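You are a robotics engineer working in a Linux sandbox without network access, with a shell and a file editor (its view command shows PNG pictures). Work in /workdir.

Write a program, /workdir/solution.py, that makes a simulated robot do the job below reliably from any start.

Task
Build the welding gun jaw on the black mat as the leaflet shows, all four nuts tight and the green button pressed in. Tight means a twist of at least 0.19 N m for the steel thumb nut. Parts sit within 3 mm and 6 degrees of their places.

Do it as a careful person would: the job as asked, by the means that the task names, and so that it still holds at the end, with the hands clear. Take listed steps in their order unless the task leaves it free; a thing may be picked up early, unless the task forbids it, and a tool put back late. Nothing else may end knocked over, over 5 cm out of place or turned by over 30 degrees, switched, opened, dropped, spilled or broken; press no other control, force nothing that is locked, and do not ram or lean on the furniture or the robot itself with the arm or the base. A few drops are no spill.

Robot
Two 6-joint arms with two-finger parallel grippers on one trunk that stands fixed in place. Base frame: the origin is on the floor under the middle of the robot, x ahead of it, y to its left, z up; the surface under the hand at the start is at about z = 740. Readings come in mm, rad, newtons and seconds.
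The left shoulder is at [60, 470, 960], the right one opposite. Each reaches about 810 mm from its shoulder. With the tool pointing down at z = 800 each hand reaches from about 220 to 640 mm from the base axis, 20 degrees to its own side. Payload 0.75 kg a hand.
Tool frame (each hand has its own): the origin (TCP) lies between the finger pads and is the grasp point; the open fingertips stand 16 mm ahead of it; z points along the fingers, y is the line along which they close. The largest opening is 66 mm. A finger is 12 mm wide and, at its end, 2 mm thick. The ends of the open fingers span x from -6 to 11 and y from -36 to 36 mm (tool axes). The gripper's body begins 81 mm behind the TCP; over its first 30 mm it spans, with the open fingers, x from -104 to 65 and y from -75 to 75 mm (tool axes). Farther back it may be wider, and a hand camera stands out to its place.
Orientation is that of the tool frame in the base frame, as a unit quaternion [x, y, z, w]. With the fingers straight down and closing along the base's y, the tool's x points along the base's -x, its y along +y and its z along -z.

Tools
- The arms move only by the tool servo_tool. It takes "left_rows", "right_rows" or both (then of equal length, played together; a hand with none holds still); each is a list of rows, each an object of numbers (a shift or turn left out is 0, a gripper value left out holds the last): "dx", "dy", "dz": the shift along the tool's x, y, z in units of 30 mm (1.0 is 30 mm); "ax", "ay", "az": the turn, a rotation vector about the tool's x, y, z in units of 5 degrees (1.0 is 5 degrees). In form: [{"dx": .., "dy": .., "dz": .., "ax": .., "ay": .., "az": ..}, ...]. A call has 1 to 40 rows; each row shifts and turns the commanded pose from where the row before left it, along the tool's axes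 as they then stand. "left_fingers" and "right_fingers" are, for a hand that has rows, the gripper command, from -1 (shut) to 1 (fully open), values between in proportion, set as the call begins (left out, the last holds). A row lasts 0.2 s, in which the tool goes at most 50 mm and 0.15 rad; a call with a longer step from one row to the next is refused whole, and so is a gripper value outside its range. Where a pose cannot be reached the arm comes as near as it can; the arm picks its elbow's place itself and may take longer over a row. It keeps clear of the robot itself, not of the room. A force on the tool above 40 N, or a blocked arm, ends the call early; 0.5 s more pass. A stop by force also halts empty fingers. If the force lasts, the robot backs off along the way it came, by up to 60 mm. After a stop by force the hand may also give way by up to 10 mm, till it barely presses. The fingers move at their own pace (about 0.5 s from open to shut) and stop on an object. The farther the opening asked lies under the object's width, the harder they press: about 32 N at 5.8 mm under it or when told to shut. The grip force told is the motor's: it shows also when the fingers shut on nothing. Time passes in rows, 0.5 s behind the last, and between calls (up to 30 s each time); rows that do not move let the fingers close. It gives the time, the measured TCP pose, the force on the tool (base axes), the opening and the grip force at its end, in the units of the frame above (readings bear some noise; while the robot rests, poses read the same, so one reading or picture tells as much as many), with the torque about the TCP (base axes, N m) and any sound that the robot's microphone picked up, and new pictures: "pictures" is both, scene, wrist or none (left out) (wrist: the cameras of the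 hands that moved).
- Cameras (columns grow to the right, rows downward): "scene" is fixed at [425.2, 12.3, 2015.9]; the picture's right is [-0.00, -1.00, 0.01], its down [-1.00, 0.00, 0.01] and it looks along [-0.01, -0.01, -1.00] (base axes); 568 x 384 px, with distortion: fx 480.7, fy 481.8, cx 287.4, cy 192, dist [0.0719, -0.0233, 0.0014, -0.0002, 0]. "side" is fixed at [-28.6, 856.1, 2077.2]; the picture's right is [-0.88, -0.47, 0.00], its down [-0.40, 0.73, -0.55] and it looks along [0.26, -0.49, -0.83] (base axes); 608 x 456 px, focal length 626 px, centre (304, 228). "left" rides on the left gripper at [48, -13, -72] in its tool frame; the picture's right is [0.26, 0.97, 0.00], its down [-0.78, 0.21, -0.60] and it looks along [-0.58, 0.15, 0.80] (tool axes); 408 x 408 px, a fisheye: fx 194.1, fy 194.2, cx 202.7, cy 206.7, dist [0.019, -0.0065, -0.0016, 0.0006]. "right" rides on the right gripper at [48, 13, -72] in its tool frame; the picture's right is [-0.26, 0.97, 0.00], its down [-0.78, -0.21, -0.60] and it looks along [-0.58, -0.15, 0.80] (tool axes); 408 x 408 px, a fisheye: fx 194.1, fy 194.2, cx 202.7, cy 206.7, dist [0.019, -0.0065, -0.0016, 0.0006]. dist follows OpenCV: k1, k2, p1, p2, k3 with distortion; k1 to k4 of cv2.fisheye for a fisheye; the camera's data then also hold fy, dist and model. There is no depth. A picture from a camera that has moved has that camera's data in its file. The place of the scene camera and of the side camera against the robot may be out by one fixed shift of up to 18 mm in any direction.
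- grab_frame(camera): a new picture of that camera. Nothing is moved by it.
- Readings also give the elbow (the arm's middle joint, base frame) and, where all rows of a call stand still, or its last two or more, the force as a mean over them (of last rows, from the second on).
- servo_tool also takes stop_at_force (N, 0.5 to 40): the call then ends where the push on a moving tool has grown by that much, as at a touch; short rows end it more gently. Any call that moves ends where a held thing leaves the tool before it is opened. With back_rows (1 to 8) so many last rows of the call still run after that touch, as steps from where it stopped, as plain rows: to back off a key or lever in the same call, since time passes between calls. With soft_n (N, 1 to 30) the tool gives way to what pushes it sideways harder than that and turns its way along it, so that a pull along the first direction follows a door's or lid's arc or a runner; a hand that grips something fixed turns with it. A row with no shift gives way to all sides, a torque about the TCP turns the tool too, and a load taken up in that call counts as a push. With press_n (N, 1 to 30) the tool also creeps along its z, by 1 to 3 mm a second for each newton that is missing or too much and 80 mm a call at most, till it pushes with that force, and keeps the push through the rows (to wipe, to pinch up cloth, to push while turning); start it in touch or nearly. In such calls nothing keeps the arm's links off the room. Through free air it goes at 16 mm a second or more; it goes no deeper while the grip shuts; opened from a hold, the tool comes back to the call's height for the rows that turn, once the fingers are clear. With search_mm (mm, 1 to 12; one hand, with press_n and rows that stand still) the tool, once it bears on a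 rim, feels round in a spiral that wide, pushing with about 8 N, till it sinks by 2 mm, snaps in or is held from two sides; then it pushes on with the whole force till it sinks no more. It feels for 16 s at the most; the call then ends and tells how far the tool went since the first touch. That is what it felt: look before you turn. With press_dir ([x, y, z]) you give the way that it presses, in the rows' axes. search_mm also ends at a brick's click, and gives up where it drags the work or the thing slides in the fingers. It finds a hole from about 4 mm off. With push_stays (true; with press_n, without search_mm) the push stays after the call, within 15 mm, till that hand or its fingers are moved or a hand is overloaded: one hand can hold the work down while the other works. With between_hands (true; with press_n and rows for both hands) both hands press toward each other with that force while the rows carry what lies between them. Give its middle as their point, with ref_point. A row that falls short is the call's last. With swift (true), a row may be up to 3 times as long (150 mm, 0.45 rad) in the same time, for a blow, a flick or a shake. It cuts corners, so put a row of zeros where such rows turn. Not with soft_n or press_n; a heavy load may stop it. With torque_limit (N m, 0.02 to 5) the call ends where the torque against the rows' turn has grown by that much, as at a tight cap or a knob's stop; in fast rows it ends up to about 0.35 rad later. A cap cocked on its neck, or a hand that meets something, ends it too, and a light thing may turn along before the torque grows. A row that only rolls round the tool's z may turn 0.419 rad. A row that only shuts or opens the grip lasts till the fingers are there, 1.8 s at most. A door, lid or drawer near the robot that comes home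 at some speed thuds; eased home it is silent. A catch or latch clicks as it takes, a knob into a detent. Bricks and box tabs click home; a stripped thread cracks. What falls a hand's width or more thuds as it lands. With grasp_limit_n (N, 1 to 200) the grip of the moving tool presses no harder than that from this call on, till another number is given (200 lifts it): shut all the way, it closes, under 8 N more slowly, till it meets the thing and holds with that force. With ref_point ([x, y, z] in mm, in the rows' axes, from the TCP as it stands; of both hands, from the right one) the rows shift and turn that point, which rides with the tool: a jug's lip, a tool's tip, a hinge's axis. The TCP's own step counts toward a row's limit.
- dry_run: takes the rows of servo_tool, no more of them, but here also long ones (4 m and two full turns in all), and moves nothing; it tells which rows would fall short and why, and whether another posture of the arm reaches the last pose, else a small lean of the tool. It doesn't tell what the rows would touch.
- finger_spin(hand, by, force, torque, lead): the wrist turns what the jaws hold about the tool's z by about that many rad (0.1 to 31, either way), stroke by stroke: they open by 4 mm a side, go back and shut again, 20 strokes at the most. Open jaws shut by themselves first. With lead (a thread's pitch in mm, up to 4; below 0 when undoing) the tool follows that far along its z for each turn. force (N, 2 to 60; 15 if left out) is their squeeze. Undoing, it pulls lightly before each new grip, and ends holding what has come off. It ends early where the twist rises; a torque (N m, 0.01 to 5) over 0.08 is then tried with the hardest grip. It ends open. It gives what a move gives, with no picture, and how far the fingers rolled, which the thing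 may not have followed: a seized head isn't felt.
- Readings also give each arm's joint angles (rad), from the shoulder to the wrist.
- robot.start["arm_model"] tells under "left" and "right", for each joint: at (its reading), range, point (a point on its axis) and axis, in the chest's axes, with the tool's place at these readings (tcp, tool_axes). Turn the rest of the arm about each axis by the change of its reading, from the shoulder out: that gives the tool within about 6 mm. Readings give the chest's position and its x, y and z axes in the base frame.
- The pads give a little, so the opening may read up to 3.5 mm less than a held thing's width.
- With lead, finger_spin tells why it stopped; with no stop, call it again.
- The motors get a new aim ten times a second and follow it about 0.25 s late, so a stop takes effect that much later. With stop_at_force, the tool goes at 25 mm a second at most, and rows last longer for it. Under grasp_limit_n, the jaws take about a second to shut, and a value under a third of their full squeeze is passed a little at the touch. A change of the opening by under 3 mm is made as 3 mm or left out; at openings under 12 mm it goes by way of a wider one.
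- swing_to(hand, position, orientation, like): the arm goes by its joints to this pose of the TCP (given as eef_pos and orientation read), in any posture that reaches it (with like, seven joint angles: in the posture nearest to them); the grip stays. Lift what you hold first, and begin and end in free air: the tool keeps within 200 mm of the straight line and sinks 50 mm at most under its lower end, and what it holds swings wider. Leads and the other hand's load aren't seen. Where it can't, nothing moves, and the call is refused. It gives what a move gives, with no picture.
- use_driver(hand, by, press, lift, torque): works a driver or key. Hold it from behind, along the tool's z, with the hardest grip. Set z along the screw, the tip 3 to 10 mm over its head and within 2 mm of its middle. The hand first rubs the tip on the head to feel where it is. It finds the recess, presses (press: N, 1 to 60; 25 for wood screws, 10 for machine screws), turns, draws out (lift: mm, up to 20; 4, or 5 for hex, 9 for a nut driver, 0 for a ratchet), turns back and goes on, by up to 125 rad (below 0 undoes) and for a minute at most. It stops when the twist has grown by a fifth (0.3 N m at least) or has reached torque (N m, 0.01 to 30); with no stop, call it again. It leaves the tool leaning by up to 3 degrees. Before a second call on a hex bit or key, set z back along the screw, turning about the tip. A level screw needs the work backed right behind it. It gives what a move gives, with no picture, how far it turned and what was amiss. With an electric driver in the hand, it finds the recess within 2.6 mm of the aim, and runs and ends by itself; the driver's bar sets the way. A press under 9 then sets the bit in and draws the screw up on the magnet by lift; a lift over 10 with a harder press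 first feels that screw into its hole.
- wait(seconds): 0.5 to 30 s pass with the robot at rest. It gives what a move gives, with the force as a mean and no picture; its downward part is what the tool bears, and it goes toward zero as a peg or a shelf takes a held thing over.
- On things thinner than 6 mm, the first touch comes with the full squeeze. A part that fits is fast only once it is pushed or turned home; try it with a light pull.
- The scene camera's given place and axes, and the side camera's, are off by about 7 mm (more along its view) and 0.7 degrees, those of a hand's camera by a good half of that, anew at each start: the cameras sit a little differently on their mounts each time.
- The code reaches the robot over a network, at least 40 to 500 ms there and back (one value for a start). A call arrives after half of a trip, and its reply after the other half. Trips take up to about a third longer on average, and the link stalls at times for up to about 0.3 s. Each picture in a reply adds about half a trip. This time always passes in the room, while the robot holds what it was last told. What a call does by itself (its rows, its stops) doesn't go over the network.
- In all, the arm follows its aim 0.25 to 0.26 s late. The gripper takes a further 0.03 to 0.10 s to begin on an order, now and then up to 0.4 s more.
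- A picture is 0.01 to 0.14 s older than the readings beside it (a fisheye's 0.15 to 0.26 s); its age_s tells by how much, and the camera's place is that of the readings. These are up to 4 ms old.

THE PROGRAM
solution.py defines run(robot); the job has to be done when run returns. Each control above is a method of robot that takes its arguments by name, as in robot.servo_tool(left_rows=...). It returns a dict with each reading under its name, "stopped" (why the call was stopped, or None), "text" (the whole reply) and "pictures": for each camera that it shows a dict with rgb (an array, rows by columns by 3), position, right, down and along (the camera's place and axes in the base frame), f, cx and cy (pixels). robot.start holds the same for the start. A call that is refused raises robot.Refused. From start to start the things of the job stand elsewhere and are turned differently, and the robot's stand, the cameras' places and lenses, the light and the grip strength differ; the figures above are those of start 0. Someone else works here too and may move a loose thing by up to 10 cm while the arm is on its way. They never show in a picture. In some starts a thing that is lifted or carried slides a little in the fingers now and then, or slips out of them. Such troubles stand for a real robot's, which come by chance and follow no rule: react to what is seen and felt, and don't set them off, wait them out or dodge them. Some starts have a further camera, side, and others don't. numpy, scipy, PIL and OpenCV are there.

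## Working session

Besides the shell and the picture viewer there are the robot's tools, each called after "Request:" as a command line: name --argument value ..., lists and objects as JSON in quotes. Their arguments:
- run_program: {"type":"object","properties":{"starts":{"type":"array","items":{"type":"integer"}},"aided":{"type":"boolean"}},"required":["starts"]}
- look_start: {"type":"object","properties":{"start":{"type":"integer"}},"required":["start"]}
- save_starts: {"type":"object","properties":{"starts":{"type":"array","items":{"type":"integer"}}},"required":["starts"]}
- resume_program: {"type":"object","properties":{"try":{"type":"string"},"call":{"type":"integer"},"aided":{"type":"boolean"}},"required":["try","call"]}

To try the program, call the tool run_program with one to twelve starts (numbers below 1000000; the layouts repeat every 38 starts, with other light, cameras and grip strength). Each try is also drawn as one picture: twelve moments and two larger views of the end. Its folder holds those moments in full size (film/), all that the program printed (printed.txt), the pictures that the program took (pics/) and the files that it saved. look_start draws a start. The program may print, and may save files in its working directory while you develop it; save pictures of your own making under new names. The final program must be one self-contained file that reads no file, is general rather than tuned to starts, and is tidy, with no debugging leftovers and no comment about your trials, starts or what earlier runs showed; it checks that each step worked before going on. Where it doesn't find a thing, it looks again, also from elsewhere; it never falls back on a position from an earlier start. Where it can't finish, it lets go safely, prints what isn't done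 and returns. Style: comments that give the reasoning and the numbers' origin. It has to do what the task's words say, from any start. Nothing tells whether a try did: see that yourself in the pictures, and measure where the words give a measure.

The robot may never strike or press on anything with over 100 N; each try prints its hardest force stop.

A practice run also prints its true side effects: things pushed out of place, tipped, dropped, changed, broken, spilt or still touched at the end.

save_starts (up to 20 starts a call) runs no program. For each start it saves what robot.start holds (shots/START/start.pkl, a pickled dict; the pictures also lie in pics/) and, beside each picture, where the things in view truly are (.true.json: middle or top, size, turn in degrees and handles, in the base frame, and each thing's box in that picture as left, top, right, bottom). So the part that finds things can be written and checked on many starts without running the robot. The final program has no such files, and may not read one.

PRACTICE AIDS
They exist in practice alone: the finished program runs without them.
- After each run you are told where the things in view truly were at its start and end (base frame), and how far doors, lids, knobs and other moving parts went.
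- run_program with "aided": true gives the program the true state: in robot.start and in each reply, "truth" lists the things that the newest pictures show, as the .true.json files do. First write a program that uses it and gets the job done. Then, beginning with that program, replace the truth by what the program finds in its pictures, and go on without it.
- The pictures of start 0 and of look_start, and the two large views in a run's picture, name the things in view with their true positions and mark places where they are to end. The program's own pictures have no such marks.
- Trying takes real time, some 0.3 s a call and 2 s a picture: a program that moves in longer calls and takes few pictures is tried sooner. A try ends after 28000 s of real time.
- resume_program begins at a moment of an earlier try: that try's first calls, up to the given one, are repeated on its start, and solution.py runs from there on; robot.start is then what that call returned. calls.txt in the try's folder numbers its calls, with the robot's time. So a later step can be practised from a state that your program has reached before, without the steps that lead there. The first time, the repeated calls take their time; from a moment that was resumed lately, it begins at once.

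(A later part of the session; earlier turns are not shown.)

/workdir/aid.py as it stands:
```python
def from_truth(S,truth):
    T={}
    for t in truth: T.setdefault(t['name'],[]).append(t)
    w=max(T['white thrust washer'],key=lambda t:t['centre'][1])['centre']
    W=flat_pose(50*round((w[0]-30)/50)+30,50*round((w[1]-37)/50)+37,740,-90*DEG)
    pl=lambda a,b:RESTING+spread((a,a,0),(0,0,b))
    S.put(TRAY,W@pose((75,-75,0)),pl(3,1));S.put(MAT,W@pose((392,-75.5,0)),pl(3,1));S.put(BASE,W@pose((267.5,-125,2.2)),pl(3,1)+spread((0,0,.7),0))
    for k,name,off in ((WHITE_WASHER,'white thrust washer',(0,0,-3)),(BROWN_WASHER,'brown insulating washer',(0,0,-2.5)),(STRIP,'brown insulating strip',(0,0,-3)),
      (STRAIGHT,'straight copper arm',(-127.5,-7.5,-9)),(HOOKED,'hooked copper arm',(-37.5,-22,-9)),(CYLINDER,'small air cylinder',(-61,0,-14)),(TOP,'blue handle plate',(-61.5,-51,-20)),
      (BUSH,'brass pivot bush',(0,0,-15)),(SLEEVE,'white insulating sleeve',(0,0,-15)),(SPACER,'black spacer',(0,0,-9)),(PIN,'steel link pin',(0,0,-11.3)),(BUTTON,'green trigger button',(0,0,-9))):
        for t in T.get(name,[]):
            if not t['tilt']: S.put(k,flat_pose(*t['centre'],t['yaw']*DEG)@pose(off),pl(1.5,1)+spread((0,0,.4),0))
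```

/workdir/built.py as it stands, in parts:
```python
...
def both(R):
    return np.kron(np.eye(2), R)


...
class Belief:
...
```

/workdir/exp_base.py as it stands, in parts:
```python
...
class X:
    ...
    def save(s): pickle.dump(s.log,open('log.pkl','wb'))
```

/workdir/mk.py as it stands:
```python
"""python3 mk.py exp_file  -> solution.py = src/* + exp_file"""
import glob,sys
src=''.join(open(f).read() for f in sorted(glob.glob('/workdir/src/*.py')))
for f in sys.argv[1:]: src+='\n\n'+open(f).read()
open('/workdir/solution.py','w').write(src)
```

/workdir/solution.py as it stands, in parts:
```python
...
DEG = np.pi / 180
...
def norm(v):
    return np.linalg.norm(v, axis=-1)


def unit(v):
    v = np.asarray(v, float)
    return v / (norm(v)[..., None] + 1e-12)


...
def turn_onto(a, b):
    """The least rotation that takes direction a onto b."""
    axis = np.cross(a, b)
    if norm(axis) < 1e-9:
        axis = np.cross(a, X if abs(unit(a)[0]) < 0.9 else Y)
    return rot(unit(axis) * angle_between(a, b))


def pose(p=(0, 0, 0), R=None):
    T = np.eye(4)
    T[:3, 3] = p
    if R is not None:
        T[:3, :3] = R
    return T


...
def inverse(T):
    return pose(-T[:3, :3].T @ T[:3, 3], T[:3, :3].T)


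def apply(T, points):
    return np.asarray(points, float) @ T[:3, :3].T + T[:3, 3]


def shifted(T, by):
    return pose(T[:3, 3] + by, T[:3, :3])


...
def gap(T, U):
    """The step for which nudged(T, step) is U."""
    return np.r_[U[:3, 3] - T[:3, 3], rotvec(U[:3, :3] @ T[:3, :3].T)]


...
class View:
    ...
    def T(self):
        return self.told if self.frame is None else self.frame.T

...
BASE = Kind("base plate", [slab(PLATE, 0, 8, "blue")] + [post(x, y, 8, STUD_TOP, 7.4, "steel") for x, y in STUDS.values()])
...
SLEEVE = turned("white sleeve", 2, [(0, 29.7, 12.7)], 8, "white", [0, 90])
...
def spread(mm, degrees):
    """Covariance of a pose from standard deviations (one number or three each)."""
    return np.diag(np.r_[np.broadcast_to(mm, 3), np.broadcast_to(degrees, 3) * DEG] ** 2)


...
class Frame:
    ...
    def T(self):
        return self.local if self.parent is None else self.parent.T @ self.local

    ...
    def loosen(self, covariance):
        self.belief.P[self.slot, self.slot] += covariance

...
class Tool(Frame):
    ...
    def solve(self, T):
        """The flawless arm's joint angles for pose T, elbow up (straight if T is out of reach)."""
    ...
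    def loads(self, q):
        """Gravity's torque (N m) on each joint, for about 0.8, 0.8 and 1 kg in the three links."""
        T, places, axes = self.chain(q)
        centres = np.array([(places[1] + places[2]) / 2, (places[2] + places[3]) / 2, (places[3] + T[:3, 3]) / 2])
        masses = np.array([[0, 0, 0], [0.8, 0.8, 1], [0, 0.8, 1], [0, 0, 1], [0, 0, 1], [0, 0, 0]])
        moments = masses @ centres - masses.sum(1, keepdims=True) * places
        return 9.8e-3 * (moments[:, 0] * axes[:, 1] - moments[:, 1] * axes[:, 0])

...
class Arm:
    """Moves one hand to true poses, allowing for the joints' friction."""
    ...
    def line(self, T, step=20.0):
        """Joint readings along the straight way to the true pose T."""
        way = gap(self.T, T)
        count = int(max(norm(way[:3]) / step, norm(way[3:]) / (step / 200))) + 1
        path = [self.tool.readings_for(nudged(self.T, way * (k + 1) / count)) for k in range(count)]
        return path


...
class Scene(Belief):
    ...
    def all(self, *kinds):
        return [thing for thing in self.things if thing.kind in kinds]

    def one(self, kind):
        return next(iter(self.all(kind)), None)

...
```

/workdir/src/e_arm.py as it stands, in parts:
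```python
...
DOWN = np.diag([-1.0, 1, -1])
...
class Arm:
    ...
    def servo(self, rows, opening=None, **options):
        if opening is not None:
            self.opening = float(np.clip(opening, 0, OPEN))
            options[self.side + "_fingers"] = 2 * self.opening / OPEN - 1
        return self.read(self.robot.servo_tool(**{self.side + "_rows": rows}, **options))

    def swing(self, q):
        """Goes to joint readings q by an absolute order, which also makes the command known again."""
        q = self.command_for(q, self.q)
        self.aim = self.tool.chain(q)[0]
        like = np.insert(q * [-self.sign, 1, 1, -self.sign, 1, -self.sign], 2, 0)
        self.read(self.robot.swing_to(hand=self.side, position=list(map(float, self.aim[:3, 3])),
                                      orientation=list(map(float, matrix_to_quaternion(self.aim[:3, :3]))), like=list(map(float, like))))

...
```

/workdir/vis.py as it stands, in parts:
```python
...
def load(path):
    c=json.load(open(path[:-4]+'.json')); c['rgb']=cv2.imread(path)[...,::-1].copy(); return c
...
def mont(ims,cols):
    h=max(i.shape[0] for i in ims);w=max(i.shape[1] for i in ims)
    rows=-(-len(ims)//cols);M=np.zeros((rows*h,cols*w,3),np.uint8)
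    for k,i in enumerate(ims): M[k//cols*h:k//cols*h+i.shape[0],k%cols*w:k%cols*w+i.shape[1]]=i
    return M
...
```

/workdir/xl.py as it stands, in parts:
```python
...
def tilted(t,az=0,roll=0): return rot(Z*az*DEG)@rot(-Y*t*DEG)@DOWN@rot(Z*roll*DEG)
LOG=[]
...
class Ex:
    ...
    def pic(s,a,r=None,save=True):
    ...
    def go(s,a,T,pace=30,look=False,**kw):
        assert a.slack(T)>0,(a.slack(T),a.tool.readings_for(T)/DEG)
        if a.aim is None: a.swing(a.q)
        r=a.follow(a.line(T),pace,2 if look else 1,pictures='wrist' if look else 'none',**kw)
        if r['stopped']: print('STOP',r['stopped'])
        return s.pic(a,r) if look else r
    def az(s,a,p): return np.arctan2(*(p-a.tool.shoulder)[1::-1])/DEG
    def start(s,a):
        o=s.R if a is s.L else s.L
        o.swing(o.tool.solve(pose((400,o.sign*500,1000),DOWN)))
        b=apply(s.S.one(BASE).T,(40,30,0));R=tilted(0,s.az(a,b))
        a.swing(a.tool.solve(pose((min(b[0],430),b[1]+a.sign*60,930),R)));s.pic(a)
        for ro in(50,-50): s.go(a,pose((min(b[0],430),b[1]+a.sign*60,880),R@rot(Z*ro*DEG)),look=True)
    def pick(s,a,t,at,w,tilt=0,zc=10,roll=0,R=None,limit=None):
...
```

Request:
run_program --starts '[41]' --aided true

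```text
start 41: the program ran to its end; ended at 144 s after 36 calls; force stops 0; side effects: gun sleeve0 is still touched; picture: runs/009_start41/film.png
truly, at the start (base frame, mm): brown insulating strip middle [302.0, -309.0, 755.0], turned -90.0 degrees; white insulating sleeve middle [595.0, 163.0, 755.0], turned -15.0 degrees; white thrust washer middle [531.0, 423.0, 769.0], turned -89.0 degrees; brown insulating washer middle [534.0, 273.0, 768.0], turned -89.0 degrees; brown insulating strip middle [360.0, -309.0, 755.0], turned -90.0 degrees; white insulating sleeve middle [589.0, 129.0, 755.0], turned -30.0 degrees; white thrust washer middle [532.0, 348.0, 769.0], turned -89.0 degrees; brown insulating washer middle [479.0, 272.0, 768.0], turned -89.0 degrees; straight copper arm middle [265.0, 18.0, 749.0], turned -87.0 degrees; brass pivot bush middle [626.0, 379.0, 755.0], turned -23.0 degrees; hooked copper arm middle [274.0, 341.0, 749.0], turned -92.0 degrees; small air cylinder middle [417.0, -260.0, 754.0], turned -91.0 degrees; steel link pin middle [419.0, 371.0, 757.0], turned -89.0 degrees; black spacer middle [420.0, 537.0, 749.0], turned -102.0 degrees; blue handle plate middle [558.0, -304.0, 760.0], turned -54.0 degrees; green trigger button middle [515.0, 510.0, 749.0], turned 59.0 degrees
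truly, at the end (base frame, mm): brown insulating strip middle [302.0, -309.0, 755.0], turned -90.0 degrees; white insulating sleeve middle [407.0, 170.0, 836.0], turned -20.0 degrees; white thrust washer middle [531.0, 423.0, 769.0], turned -89.0 degrees; brown insulating washer middle [534.0, 273.0, 768.0], turned -89.0 degrees; brown insulating strip middle [360.0, -309.0, 755.0], turned -90.0 degrees; white insulating sleeve middle [589.0, 129.0, 755.0], turned -30.0 degrees; white thrust washer middle [532.0, 348.0, 769.0], turned -89.0 degrees; brown insulating washer middle [479.0, 272.0, 768.0], turned -89.0 degrees; straight copper arm middle [265.0, 18.0, 749.0], turned -87.0 degrees; brass pivot bush middle [626.0, 379.0, 755.0], turned -23.0 degrees; hooked copper arm middle [274.0, 341.0, 749.0], turned -92.0 degrees; small air cylinder middle [417.0, -260.0, 754.0], turned -91.0 degrees; steel link pin middle [419.0, 371.0, 757.0], turned -89.0 degrees; black spacer middle [420.0, 537.0, 749.0], turned -102.0 degrees; blue handle plate middle [558.0, -304.0, 760.0], turned -54.0 degrees; green trigger button middle [515.0, 510.0, 749.0], turned 59.0 degrees
grasp err [ 0.22 -0.9   2.19]
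width 11.3 33.2 
lifted (np.float64(0.8968795480869485), np.float64(0.7524604720081354)) [-0.27  1.21  0.03 -0.76 -1.47  0.13] 11.3
[-1.29 -0.05 79.21 -0.14  0.21]
 hover (0, 0) [-1.65 -0.77 65.    0.39  0.18] (np.float64(0.8688301613372952), np.float64(0.8261675675066631)) [0.06 0.26 1.72]
 hover (0, 0) [ 1.58  0.7  67.02 -0.3   0.02] (np.float64(0.8667860058164645), np.float64(0.8097787676411935)) [-0.67  0.17 -1.81]
the left tool went since the first touch: [-4.4, 6.4, -0.2] 22.1 [ 0.22 -0.34  7.44]
  kin [ 4.69  7.48  7.62 -2.7  -1.97]
  vis (np.float64(0.7020663657506261), np.float64(0.6423290430407875)) [ 4.78  7.75  7.94 -2.8  -2.03] [405.41 168.69 742.83]
 hover (1.5, 0) [ 1.44 -0.74 64.57  0.17  0.09] (np.float64(0.9691678555313015), np.float64(0.8912241002756967)) [0.15 0.39 1.54]
 hover (1.5, 0) [ 1.83 -1.17 65.34  0.09  0.24] (np.float64(0.9680043303611159), np.float64(0.897316452173633)) [ 0.4  -0.8  -2.25]
the left tool went since the first touch: [0.7, 1.1, -7.1] | stopped in row 2 (left hand): it sank and bears again, or is held from two sides; the commanded pose is now the measured one 11.200000000000003 [0.64 0.05 3.84]
  kin [12.19 12.45  8.04 -1.58 -1.24]
  vis (np.float64(0.8577507518387515), np.float64(0.7006714799003478)) [12.32 12.78  7.85 -1.73 -1.21] [405.3  168.66 742.87]
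 hover (0, 2.5) [-0.92  1.1  65.44  0.37  0.24] (np.float64(0.9773761196516378), np.float64(0.8840609272075493)) [-1.55  0.82  1.08]
 hover (0, 2.5) [-0.05  2.04 66.23 -0.02  0.18] (np.float64(0.9694918529623525), np.float64(0.8697316276288835)) [-0.43  0.4  -1.18]
the left tool went since the first touch: [1.0, 8.0, -0.2] 21.700000000000003 [ 0.73 -0.15  8.16]
  kin [ 0.11 12.41  7.68 -1.78 -1.45]
  vis (np.float64(0.9352080818445161), np.float64(0.4596800373170258)) [-0.22 12.01  7.76 -1.81 -1.43] [405.24 168.58 742.91]
 hover (-3, -1) [-4.25 -1.58 64.9   0.15  0.04] (np.float64(0.9690734327979603), np.float64(0.9100327664215148)) [ 0.13 -0.5   1.49]
 hover (-3, -1) [-3.46 -2.08 65.45  0.06  0.28] (np.float64(0.972639042994645), np.float64(0.9091162049461551)) [-1.59  1.38 -1.69]
the left tool went since the first touch: [-4.7, 6.5, -0.1] 21.69999999999999 [ 0.56 -0.2   8.18]
  kin [-0.05  3.7   7.95 -2.45 -1.83]
  vis (np.float64(0.9334013248184064), np.float64(0.3631839205640666)) [ 0.22  3.39  7.72 -2.49 -1.77] [405.19 168.51 742.95]
```

```bash
cd /workdir; cat > mo.py <<'E'
import sys,cv2,vis,glob
# mo.py run "3 4 5" [x0 x1 y0 y1] [cols]
run=glob.glob('runs/'+sys.argv[1]+'*')[0];c=list(map(int,sys.argv[3].split())) if len(sys.argv)>3 else [200,620,100,520]
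ims=[]
for k in sys.argv[2].split():
    im=cv2.imread(f'{run}/o{int(k):03d}.jpg')[c[2]:c[3],c[0]:c[1],::-1].copy();cv2.putText(im,k,(4,16),0,.6,(255,255,0),2);ims.append(im)
vis.save('a',vis.mont(ims,int(sys.argv[4]) if len(sys.argv)>4 else 4))
E
python3 mo.py 009_start41 "5 6 9 10 13 14 18 22"; cat runs/009_start41/calls.txt | sed -n '14,22p' | cut -c1-250
```

```text
14 32.9 s servo_tool
15 55.0 s servo_tool
16 58.0 s servo_tool
17 58.9 s swing_to
18 60.6 s servo_tool
19 62.8 s servo_tool
20 64.7 s servo_tool
21 75.9 s servo_tool
22 78.8 s servo_tool
```

View /workdir/v/a.png

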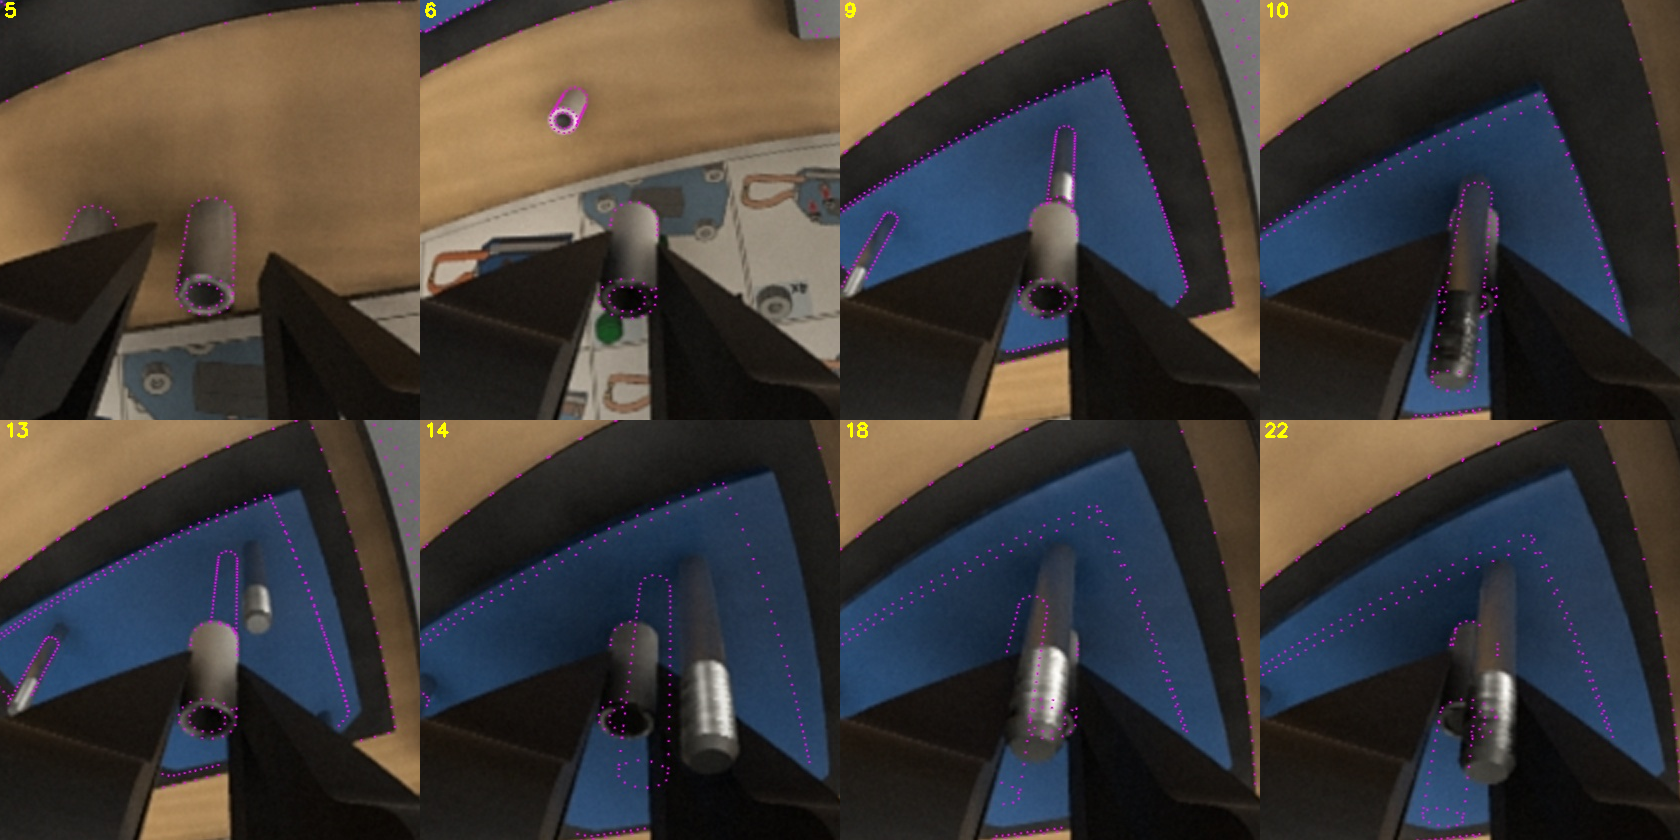

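```bash
cd /workdir
cat >> xl.py <<'E'
_follow=Arm.follow
def follow(self,path,*a,**k):
    q0=self.q;r=_follow(self,path,*a,**k)
    if self.aim is not None: LOG.append(dict(side=self.side,q0=q0,path=np.array(path),cmd=self.tool.solve(self.aim),q=self.q,a=a,load=self.tool.loads(self.q),f=self.force,held=self.held and self.held.kind.name,t=r['time']))
    return r
Arm.follow=follow
def dump(): pickle.dump(LOG,open('log.pkl','wb'))
E
cat > x2.py <<'E'
def run(robot):
    x=Ex(robot);S=x.S;a=x.L;x.start(a);base=S.one(BASE);rng=np.random.default_rng(int(base.T[0,3]))
    t=S.all(SLEEVE)[0];tl=15 if t.T[0,3]<620 else 30;x.pick(a,t,(0,0,24),13,tilt=tl)
    def goal(z,off=(0,0)):
        p=apply(base.T,(off[0],off[1],z));H=t.local
        R=tilted(tl,x.az(a,p));R=turn_onto(R@H[:3,2],base.T[:3,2])@R
        return pose(p-R@H[:3,3],R)
    def rel(): 
        M=inverse(base.T)@t.T;return np.r_[M[:3,3],M[:2,2]/DEG]
    x.go(a,goal(120));x.go(a,goal(80),look=True)
    for k in range(14):
        off=unit(rng.normal(size=2))*(k%7)*.45
        x.go(a,goal(72,off),6,look=True);q=x.go(a,goal(65,off),4,look=True);h=rel()
        r=a.follow(a.line(shifted(a.T,-Z*12),2),2.1,2,pictures='wrist');kin=rel()
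        base.loosen(spread((1,1,0),(0,0,.5)));t.loosen(spread(.3,(.5,2,.5)));b0=base.T
        x.pic(a,r);print(off,'hover',h[:3],norm(h[:2]).round(1),'end',rel(),'IN' if kin[2]<58 else '--',a.force,gap(b0,base.T)[:2])
        a.follow(a.line(shifted(a.T,Z*(base.T[2,3]+80-t.T[2,3])),4),4.1);base.loosen(spread((1,1,0),(0,0,.5)))
    dump()
E
python3 mk.py aid.py xl.py x2.py; python3 -c "import solution"
```

```text
(no output)
```

Request:
run_program --starts '[41]' --aided true

```text
start 41: the program ran to its end; ended at 179 s after 68 calls; force stops 0; side effects: gun sleeve0 is still touched; picture: runs/010_start41/film.png
truly, at the start (base frame, mm): brown insulating strip middle [302.0, -309.0, 755.0], turned -90.0 degrees; white insulating sleeve middle [595.0, 163.0, 755.0], turned -15.0 degrees; white thrust washer middle [531.0, 423.0, 769.0], turned -89.0 degrees; brown insulating washer middle [534.0, 273.0, 768.0], turned -89.0 degrees; brown insulating strip middle [360.0, -309.0, 755.0], turned -90.0 degrees; white insulating sleeve middle [589.0, 129.0, 755.0], turned -30.0 degrees; white thrust washer middle [532.0, 348.0, 769.0], turned -89.0 degrees; brown insulating washer middle [479.0, 272.0, 768.0], turned -89.0 degrees; straight copper arm middle [265.0, 18.0, 749.0], turned -87.0 degrees; brass pivot bush middle [626.0, 379.0, 755.0], turned -23.0 degrees; hooked copper arm middle [274.0, 341.0, 749.0], turned -92.0 degrees; small air cylinder middle [417.0, -260.0, 754.0], turned -91.0 degrees; steel link pin middle [419.0, 371.0, 757.0], turned -89.0 degrees; black spacer middle [420.0, 537.0, 749.0], turned -102.0 degrees; blue handle plate middle [558.0, -304.0, 760.0], turned -54.0 degrees; green trigger button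 middle [515.0, 510.0, 749.0], turned 59.0 degrees
truly, at the end (base frame, mm): brown insulating strip middle [302.0, -309.0, 755.0], turned -90.0 degrees; white insulating sleeve middle [400.0, 169.0, 838.0], turned -19.0 degrees; white thrust washer middle [531.0, 423.0, 769.0], turned -89.0 degrees; brown insulating washer middle [534.0, 273.0, 768.0], turned -89.0 degrees; brown insulating strip middle [360.0, -309.0, 755.0], turned -90.0 degrees; white insulating sleeve middle [589.0, 129.0, 755.0], turned -30.0 degrees; white thrust washer middle [532.0, 348.0, 769.0], turned -89.0 degrees; brown insulating washer middle [479.0, 272.0, 768.0], turned -89.0 degrees; straight copper arm middle [265.0, 18.0, 749.0], turned -87.0 degrees; brass pivot bush middle [626.0, 379.0, 755.0], turned -23.0 degrees; hooked copper arm middle [274.0, 341.0, 749.0], turned -92.0 degrees; small air cylinder middle [417.0, -260.0, 754.0], turned -91.0 degrees; steel link pin middle [419.0, 371.0, 757.0], turned -89.0 degrees; black spacer middle [420.0, 537.0, 749.0], turned -102.0 degrees; blue handle plate middle [558.0, -304.0, 760.0], turned -54.0 degrees; green trigger button middle [515.0, 510.0, 749.0], turned 59.0 degrees
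grasp err [ 3.53 -2.2   5.  ]
width 11.3 33.3 
lifted (np.float64(0.9215125883339127), np.float64(0.8776122203204726)) [-0.74  0.63 -0.13 -0.24 -1.11  0.05] 11.3
[ 0. -0.] hover [ 0.49 -0.37 64.23] 0.6 end [ 0.4  -0.03 52.29  0.27  0.03] IN [ 1.18 -0.64  1.7 ] [-0.07 -0.13]
[0.2 0.4] hover [ 0.96  0.23 65.16] 1.0 end [ 0.55  0.12 52.98  0.35  0.29] IN [0.85 0.01 1.7 ] [-0.06 -0.25]
[ 0.9  -0.08] hover [ 0.62 -0.26 63.84] 0.7 end [ 0.48  0.1  52.58  0.18 -0.13] IN [ 1.82 -0.23  2.25] [-0.03 -0.18]
[0.29 1.32] hover [ 1.02  1.01 65.96] 1.4 end [ 0.58  0.68 53.05  1.83  1.57] IN [ 0.73 -0.35  2.  ] [ 0.05 -0.18]
[-1.19  1.35] hover [-0.59 -0.75 64.38] 0.9 end [ 0.06  0.21 53.98  0.46  0.16] IN [3.04 0.16 2.28] [-0.18 -0.23]
[-1.99 -1.06] hover [-1.13 -3.6  64.31] 3.8 end [ 2.88 -0.35 62.95  0.92  0.53] -- [-2.25  3.6  16.38] [ 0.02 -0.13]
[-1.54 -2.22] hover [-0.54 -4.07 64.49] 4.1 end [ 2.21 -2.94 63.07 -0.11 -0.37] -- [-3.82  4.76 16.33] [ 0.05 -0.09]
[-0.  0.] hover [ 1.15 -2.59 64.19] 2.8 end [ 4.28 -0.01 63.05 -0.08 -0.45] -- [-2.52  2.77 15.67] [ 0.03 -0.25]
[0.32 0.31] hover [ 0.97 -2.31 64.12] 2.5 end [ 4.02 -0.02 63.2  -0.04 -0.31] -- [-3.05  3.05 15.16] [-0.04 -0.17]
[-0.18  0.88] hover [ 0.43 -1.12 64.8 ] 1.2 end [ 4.01  0.92 63.47 -0.12 -0.63] -- [-2.34  2.63 14.61] [-0.06 -0.22]
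[-1.25  0.5 ] hover [-1.71 -1.97 64.53] 2.6 end [-0.19  0.12 56.69 -0.17 -0.05] IN [ 3.47 -2.52  3.22] [-0.09 -0.34]
[0.58 1.7 ] hover [ 0.8  0.2 65.4] 0.8 end [ 0.66  0.16 54.02  0.03  0.19] IN [0.51 0.13 1.85] [-0.02 -0.1 ]
[ 1.03 -2.  ] hover [ 1.28 -2.92 65.04] 3.2 end [ 4.49  0.52 63.5  -0.88 -0.66] -- [-2.48  2.64 14.05] [-0.07 -0.11]
[-1.33 -2.35] hover [-1.79 -2.81 64.98] 3.3 end [-0.21  0.   56.31 -0.32  0.14] IN [ 2.74 -1.99  2.92] [-0.3  -0.22]
```

```bash
cd /workdir; cat > t9.py <<'E'
from dev import *
L=pickle.load(open(glob.glob('runs/'+sys.argv[1]+'*')[0]+'/log.pkl','rb'))
for r in L[int(sys.argv[2]):int(sys.argv[3])]:
    g=r['path'][-1];p=r['path'][-2] if len(r['path'])>1 else r['q0']
    print(len(r['path']),' '.join('%5.1f %5.2f %5.2f %5.2f|'%x for x in list(zip((g-r['q0'])/DEG,(g-p)/DEG,(r['q']-r['cmd'])/DEG,(r['q']-g)/DEG))[:5]))
E
python3 t9.py 010_start41 16 48
```

```text
1   0.1  0.11 -0.23 -0.11|   0.5  0.47  0.26  0.04|   1.0  1.05  0.06  0.16|  -0.3 -0.27  0.17  0.04|  -2.1 -2.11  0.01 -0.24|
1   0.0  0.05 -0.10 -0.05|   0.6  0.64  0.27  0.05|   0.4  0.37  0.10  0.20|  -0.0 -0.02  0.29  0.25|  -1.2 -1.16 -0.13 -0.38|
7   0.0  0.00  0.02 -0.01|   1.4  0.21  0.09 -0.13|   0.4  0.06  0.15  0.13|  -0.0 -0.00  0.18  0.18|  -1.9 -0.27  0.09 -0.16|
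7  -0.0 -0.00 -0.12 -0.16|  -3.2 -0.44  2.13 -0.10|  -1.2 -0.20  0.72 -0.08|  -0.0 -0.00  0.30  0.30|   4.4  0.64  0.32  0.44|
1   0.4  0.41 -0.47 -0.35|   1.1  1.11  0.26  0.04|   0.3  0.30  0.11  0.21|  -0.7 -0.67  0.52  0.39|  -1.7 -1.69  0.33  0.08|
1   0.3  0.28 -0.29 -0.17|   0.8  0.78  0.13 -0.09|  -0.0 -0.02  0.50  0.02|  -0.6 -0.60  0.73  0.60|  -0.9 -0.92  0.20 -0.05|
7   0.0  0.00 -0.09 -0.12|   1.4  0.21  0.38  0.16|   0.5  0.06 -0.11 -0.12|   0.0  0.00  0.28  0.28|  -1.9 -0.27  0.33  0.08|
7  -0.0 -0.00 -0.12 -0.16|  -3.2 -0.43  2.35  0.11|  -1.2 -0.19  0.59 -0.21|  -0.0 -0.00  0.33  0.32|   4.3  0.63  0.24  0.36|
1   0.6  0.61 -0.44 -0.32|  -0.4 -0.41  2.16 -0.05|   3.2  3.20 -0.09  0.01|  -1.0 -1.01  0.40  0.27|  -5.4 -5.44  0.30  0.05|
1   0.3  0.29 -0.41 -0.29|   0.7  0.65  0.25  0.03|   0.8  0.75  0.07  0.17|  -0.1 -0.12  0.14  0.01|  -1.9 -1.94  0.30  0.05|
7   0.0  0.00 -0.09 -0.12|   1.5  0.22  0.09 -0.13|   0.4  0.06 -0.01 -0.04|  -0.0 -0.00  0.42  0.41|  -1.9 -0.28  0.02 -0.23|
7  -0.0 -0.00 -0.36 -0.39|  -3.2 -0.44  2.17 -0.03|  -1.1 -0.18  0.97  0.17|  -0.0 -0.00  0.43  0.42|   4.3  0.62 -0.23 -0.11|
1   0.7  0.67 -0.56 -0.44|   0.4  0.45  0.17 -0.05|   1.2  1.20  0.01  0.11|  -1.1 -1.08  0.58  0.45|  -2.1 -2.12  0.36  0.11|
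1   0.4  0.44 -0.56 -0.44|   0.7  0.75  0.28  0.06|   0.3  0.31  0.05  0.15|  -0.5 -0.52  0.65  0.52|  -1.3 -1.27  0.32  0.07|
7   0.0  0.00 -0.09 -0.12|   1.5  0.22 -0.97 -1.19|   0.4  0.06 -0.18 -0.21|  -0.0 -0.00  0.35  0.35|  -2.0 -0.28  0.04 -0.21|
5  -0.0 -0.00 -0.47 -0.51|  -2.1 -0.41  2.05 -0.13|  -0.7 -0.16  0.92  0.12|  -0.0 -0.00  0.61  0.60|   2.9  0.57 -0.12  0.00|
1   1.1  1.07 -0.56 -0.44|   0.1  0.07  0.30 -0.07|   2.3  2.30 -0.11 -0.01|  -1.9 -1.86  0.62  0.49|  -3.4 -3.36  0.63  0.38|
1   0.4  0.42 -0.54 -0.42|   0.8  0.78  0.35  0.13|   0.6  0.57 -0.32 -0.22|  -0.7 -0.67  0.80  0.67|  -1.9 -1.94  0.87  0.62|
7   0.0  0.00 -0.21 -0.24|   1.6  0.23 -1.08 -1.30|   0.4  0.06 -0.11 -0.14|  -0.0 -0.01  0.45  0.44|  -2.0 -0.29  0.59  0.34|
5  -0.0 -0.00 -0.42 -0.45|  -2.2 -0.42  2.30  0.16|  -0.7 -0.16  0.49 -0.31|   0.0  0.00  0.73  0.74|   2.9  0.58  0.36  0.48|
1   1.1  1.10 -0.64 -0.52|   1.1  1.07  0.24  0.02|   0.2  0.20  0.05  0.15|  -1.5 -1.52  0.96  0.83|  -1.2 -1.24  0.17 -0.08|
1   0.5  0.52 -0.53 -0.41|   0.8  0.77  0.25  0.03|   0.2  0.20 -0.01  0.09|  -1.1 -1.09  0.76  0.63|  -1.2 -1.19  0.35  0.10|
7   0.0  0.00 -0.21 -0.24|   1.6  0.23 -1.03 -1.25|   0.4  0.05 -0.10 -0.14|  -0.0 -0.01  0.44  0.43|  -2.0 -0.29  0.13 -0.12|
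5  -0.0 -0.00 -0.36 -0.39|  -2.2 -0.42  2.09 -0.06|  -0.7 -0.16  0.83  0.03|   0.0  0.00  0.04  0.05|   2.9  0.58 -0.10  0.02|
1   1.0  1.04 -0.65 -0.53|   0.9  0.86  0.28  0.06|   0.6  0.57 -0.10  0.00|  -1.2 -1.18  0.91  0.78|  -1.0 -1.01  0.46  0.21|
1   0.6  0.59 -0.60 -0.48|   0.8  0.85  0.18 -0.04|   0.4  0.36  0.05  0.15|  -0.9 -0.90  0.97  0.84|  -1.5 -1.45  0.33  0.08|
7   0.0  0.00 -0.09 -0.12|   1.6  0.23 -0.99 -1.21|   0.4  0.05 -0.13 -0.18|  -0.0 -0.01  0.05  0.04|  -2.0 -0.29  0.53  0.28|
5  -0.0 -0.00 -0.24 -0.28|  -2.2 -0.43  2.09 -0.06|  -0.7 -0.15  0.75 -0.05|   0.1  0.01  0.79  0.81|   2.9  0.58  0.10  0.22|
1   0.9  0.92 -0.46 -0.34|   0.8  0.85  0.29  0.07|   0.7  0.69  0.13  0.23|  -1.6 -1.60  0.87  0.74|  -1.4 -1.38  0.25  0.00|
1   0.3  0.34 -0.46 -0.34|   0.8  0.84  0.18 -0.04|  -0.1 -0.08  0.87  0.08|  -0.7 -0.68  0.58  0.45|  -1.1 -1.09  0.31  0.06|
7   0.0  0.00 -0.27 -0.29|   1.6  0.24 -1.11 -1.33|   0.4  0.05  0.05 -0.00|  -0.1 -0.01  0.59  0.58|  -2.0 -0.29  0.20 -0.05|
5  -0.0 -0.00 -0.24 -0.28|  -2.2 -0.42  1.90 -0.24|  -0.7 -0.15  0.67 -0.13|   0.0  0.00  0.48  0.49|   2.8  0.57  0.19  0.31|
```

```bash
cd /workdir; cat > x2.py <<'E'
def run(robot):
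    B=Belief();a=Arm(robot,B,'left');b=Arm(robot,B,'right');b.swing(b.tool.solve(pose((400,-480,1000),DOWN)))
    T0=pose((405,170,900),tilted(15,-41));a.swing(a.tool.solve(shifted(T0,Z*30)));a.follow(a.line(T0))
    def st(tag): print(tag,(a.q-a.tool.solve(a.aim))/DEG,gap(a.aim,a.T)/[1,1,1,DEG,DEG,DEG])
    st('0')
    for row in ({'dy':.004},{'dy':.0004},{'ax':.004},{'ax':.0004}):
        p=a.T;n=1 if list(row.values())[0]>.001 else 4
        for k in range(n): a.servo([row]*40)
        print(row,n,gap(p,a.T)@both(p[:3,:3])/[1,1,1,DEG,DEG,DEG])
    for rep in range(2):
        a.swing(a.tool.solve(shifted(T0,Z*30)));a.follow(a.line(T0));st('s')
        for k in range(8):
            a.follow(a.line(shifted(T0,Z*28),4 if rep else 40),4.1 if rep else 40);a.follow(a.line(T0,2 if rep else 40),2.1 if rep else 40)
            if k%2: st(k)
E
python3 mk.py aid.py xl.py x2.py; python3 -c "import solution"
```

```text
(no output)
```

Request:
run_program --starts '[41]' --aided true

```text
start 41: the program ran to its end; ended at 195 s after 49 calls; force stops 0; side effects: none; picture: runs/011_start41/film.png
truly, at the start (base frame, mm): brown insulating strip middle [302.0, -309.0, 755.0], turned -90.0 degrees; white insulating sleeve middle [595.0, 163.0, 755.0], turned -15.0 degrees; white thrust washer middle [531.0, 423.0, 769.0], turned -89.0 degrees; brown insulating washer middle [534.0, 273.0, 768.0], turned -89.0 degrees; brown insulating strip middle [360.0, -309.0, 755.0], turned -90.0 degrees; white insulating sleeve middle [589.0, 129.0, 755.0], turned -30.0 degrees; white thrust washer middle [532.0, 348.0, 769.0], turned -89.0 degrees; brown insulating washer middle [479.0, 272.0, 768.0], turned -89.0 degrees; straight copper arm middle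 [265.0, 18.0, 749.0], turned -87.0 degrees; brass pivot bush middle [626.0, 379.0, 755.0], turned -23.0 degrees; hooked copper arm middle [274.0, 341.0, 749.0], turned -92.0 degrees; small air cylinder middle [417.0, -260.0, 754.0], turned -91.0 degrees; steel link pin middle [419.0, 371.0, 757.0], turned -89.0 degrees; black spacer middle [420.0, 537.0, 749.0], turned -102.0 degrees; blue handle plate middle [558.0, -304.0, 760.0], turned -54.0 degrees; green trigger button middle [515.0, 510.0, 749.0], turned 59.0 degrees
truly, at the end (base frame, mm): brown insulating strip middle [302.0, -309.0, 755.0], turned -90.0 degrees; white insulating sleeve middle [595.0, 163.0, 755.0], turned -15.0 degrees; white thrust washer middle [531.0, 423.0, 769.0], turned -89.0 degrees; brown insulating washer middle [534.0, 273.0, 768.0], turned -89.0 degrees; brown insulating strip middle [360.0, -309.0, 755.0], turned -90.0 degrees; white insulating sleeve middle [589.0, 129.0, 755.0], turned -30.0 degrees; white thrust washer middle [532.0, 348.0, 769.0], turned -89.0 degrees; brown insulating washer middle [479.0, 272.0, 768.0], turned -89.0 degrees; straight copper arm middle [265.0, 18.0, 749.0], turned -87.0 degrees; brass pivot bush middle [626.0, 379.0, 755.0], turned -23.0 degrees; hooked copper arm middle [274.0, 341.0, 749.0], turned -92.0 degrees; small air cylinder middle [417.0, -260.0, 754.0], turned -91.0 degrees; steel link pin middle [419.0, 371.0, 757.0], turned -89.0 degrees; black spacer middle [420.0, 537.0, 749.0], turned -102.0 degrees; blue handle plate middle [558.0, -304.0, 760.0], turned -54.0 degrees; green trigger button middle [515.0, 510.0, 749.0], turned 59.0 degrees
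0 [-0.11  0.2  -0.08  0.3   0.49 -0.13] [-1.11  0.85 -1.62  0.58  0.31 -0.12]
{'dy': 0.004} 1 [0.96 3.2  1.94 0.01 0.12 0.01]
{'dy': 0.0004} 4 [ 0.89  0.9   2.12 -0.03  0.29  0.  ]
{'ax': 0.004} 1 [ 0.33 -0.23  0.84  0.65  0.1  -0.14]
{'ax': 0.0004} 4 [ 1.55 -0.31  1.29  0.09  0.34 -0.08]
s [ 0.    0.26 -0.08 -0.02  0.2   0.21] [-0.38  0.31 -1.82  0.28  0.26 -0.19]
1 [-0.07  0.26 -0.25  0.3   0.49 -0.36] [-0.19  0.48 -1.12  0.45  0.26  0.14]
3 [-0.01  0.26 -0.19 -0.18  0.26  0.38] [-0.37 -0.39 -1.23  0.17  0.28 -0.3 ]
5 [-0.01 -0.03  0.21  0.16  0.26  0.04] [-1.32  1.6  -1.17  0.4   0.23 -0.12]
7 [-0.07  0.2   0.09  0.27  0.26 -0.19] [-1.12  1.18 -2.36  0.51  0.29 -0.01]
s [-0.05 -0.03  0.32  0.2   0.09 -0.12] [-1.53  1.49 -1.65  0.36  0.19 -0.03]
1 [ 0.01  0.2  -0.25 -0.12  1.    0.21] [-1.74  1.26 -1.12  0.59  0.75 -0.13]
3 [ 0.13 -0.31  0.32 -0.    0.37  0.23] [-1.45  2.61  0.36  0.29  0.25 -0.09]
5 [ 0.14 -0.54  0.72  0.12 -0.14  0.15] [-1.43  3.17  0.43  0.14 -0.07 -0.06]
7 [ 0.03 -0.2   0.44 -0.06  0.09  0.09] [-1.93  1.77 -0.92  0.19  0.27 -0.03]
```

```bash
cd /workdir; ls; wc -l src/*
```

```text
aid.py
built.py
bundle.pkl
bundle.py
bundle2.pkl
dev.py
exp_base.py
fing.pkl
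fing.py
fing2.pkl
kin.py
mk.py
mo.py
models_dev.py
pics
runs
shots
solution.py
src
start0
t1.py
t2.py
t3.py
t4.py
t5.py
t6.py
t7.py
t8.py
t9.py
tab.py
v
vis.py
x1.py
x2.py
xl.py
  258 src/a_geometry.py
  136 src/b_camera.py
   87 src/c_parts.py
  216 src/d_belief.py
  235 src/e_arm.py
  120 src/f_eyes.py
 1052 total
```

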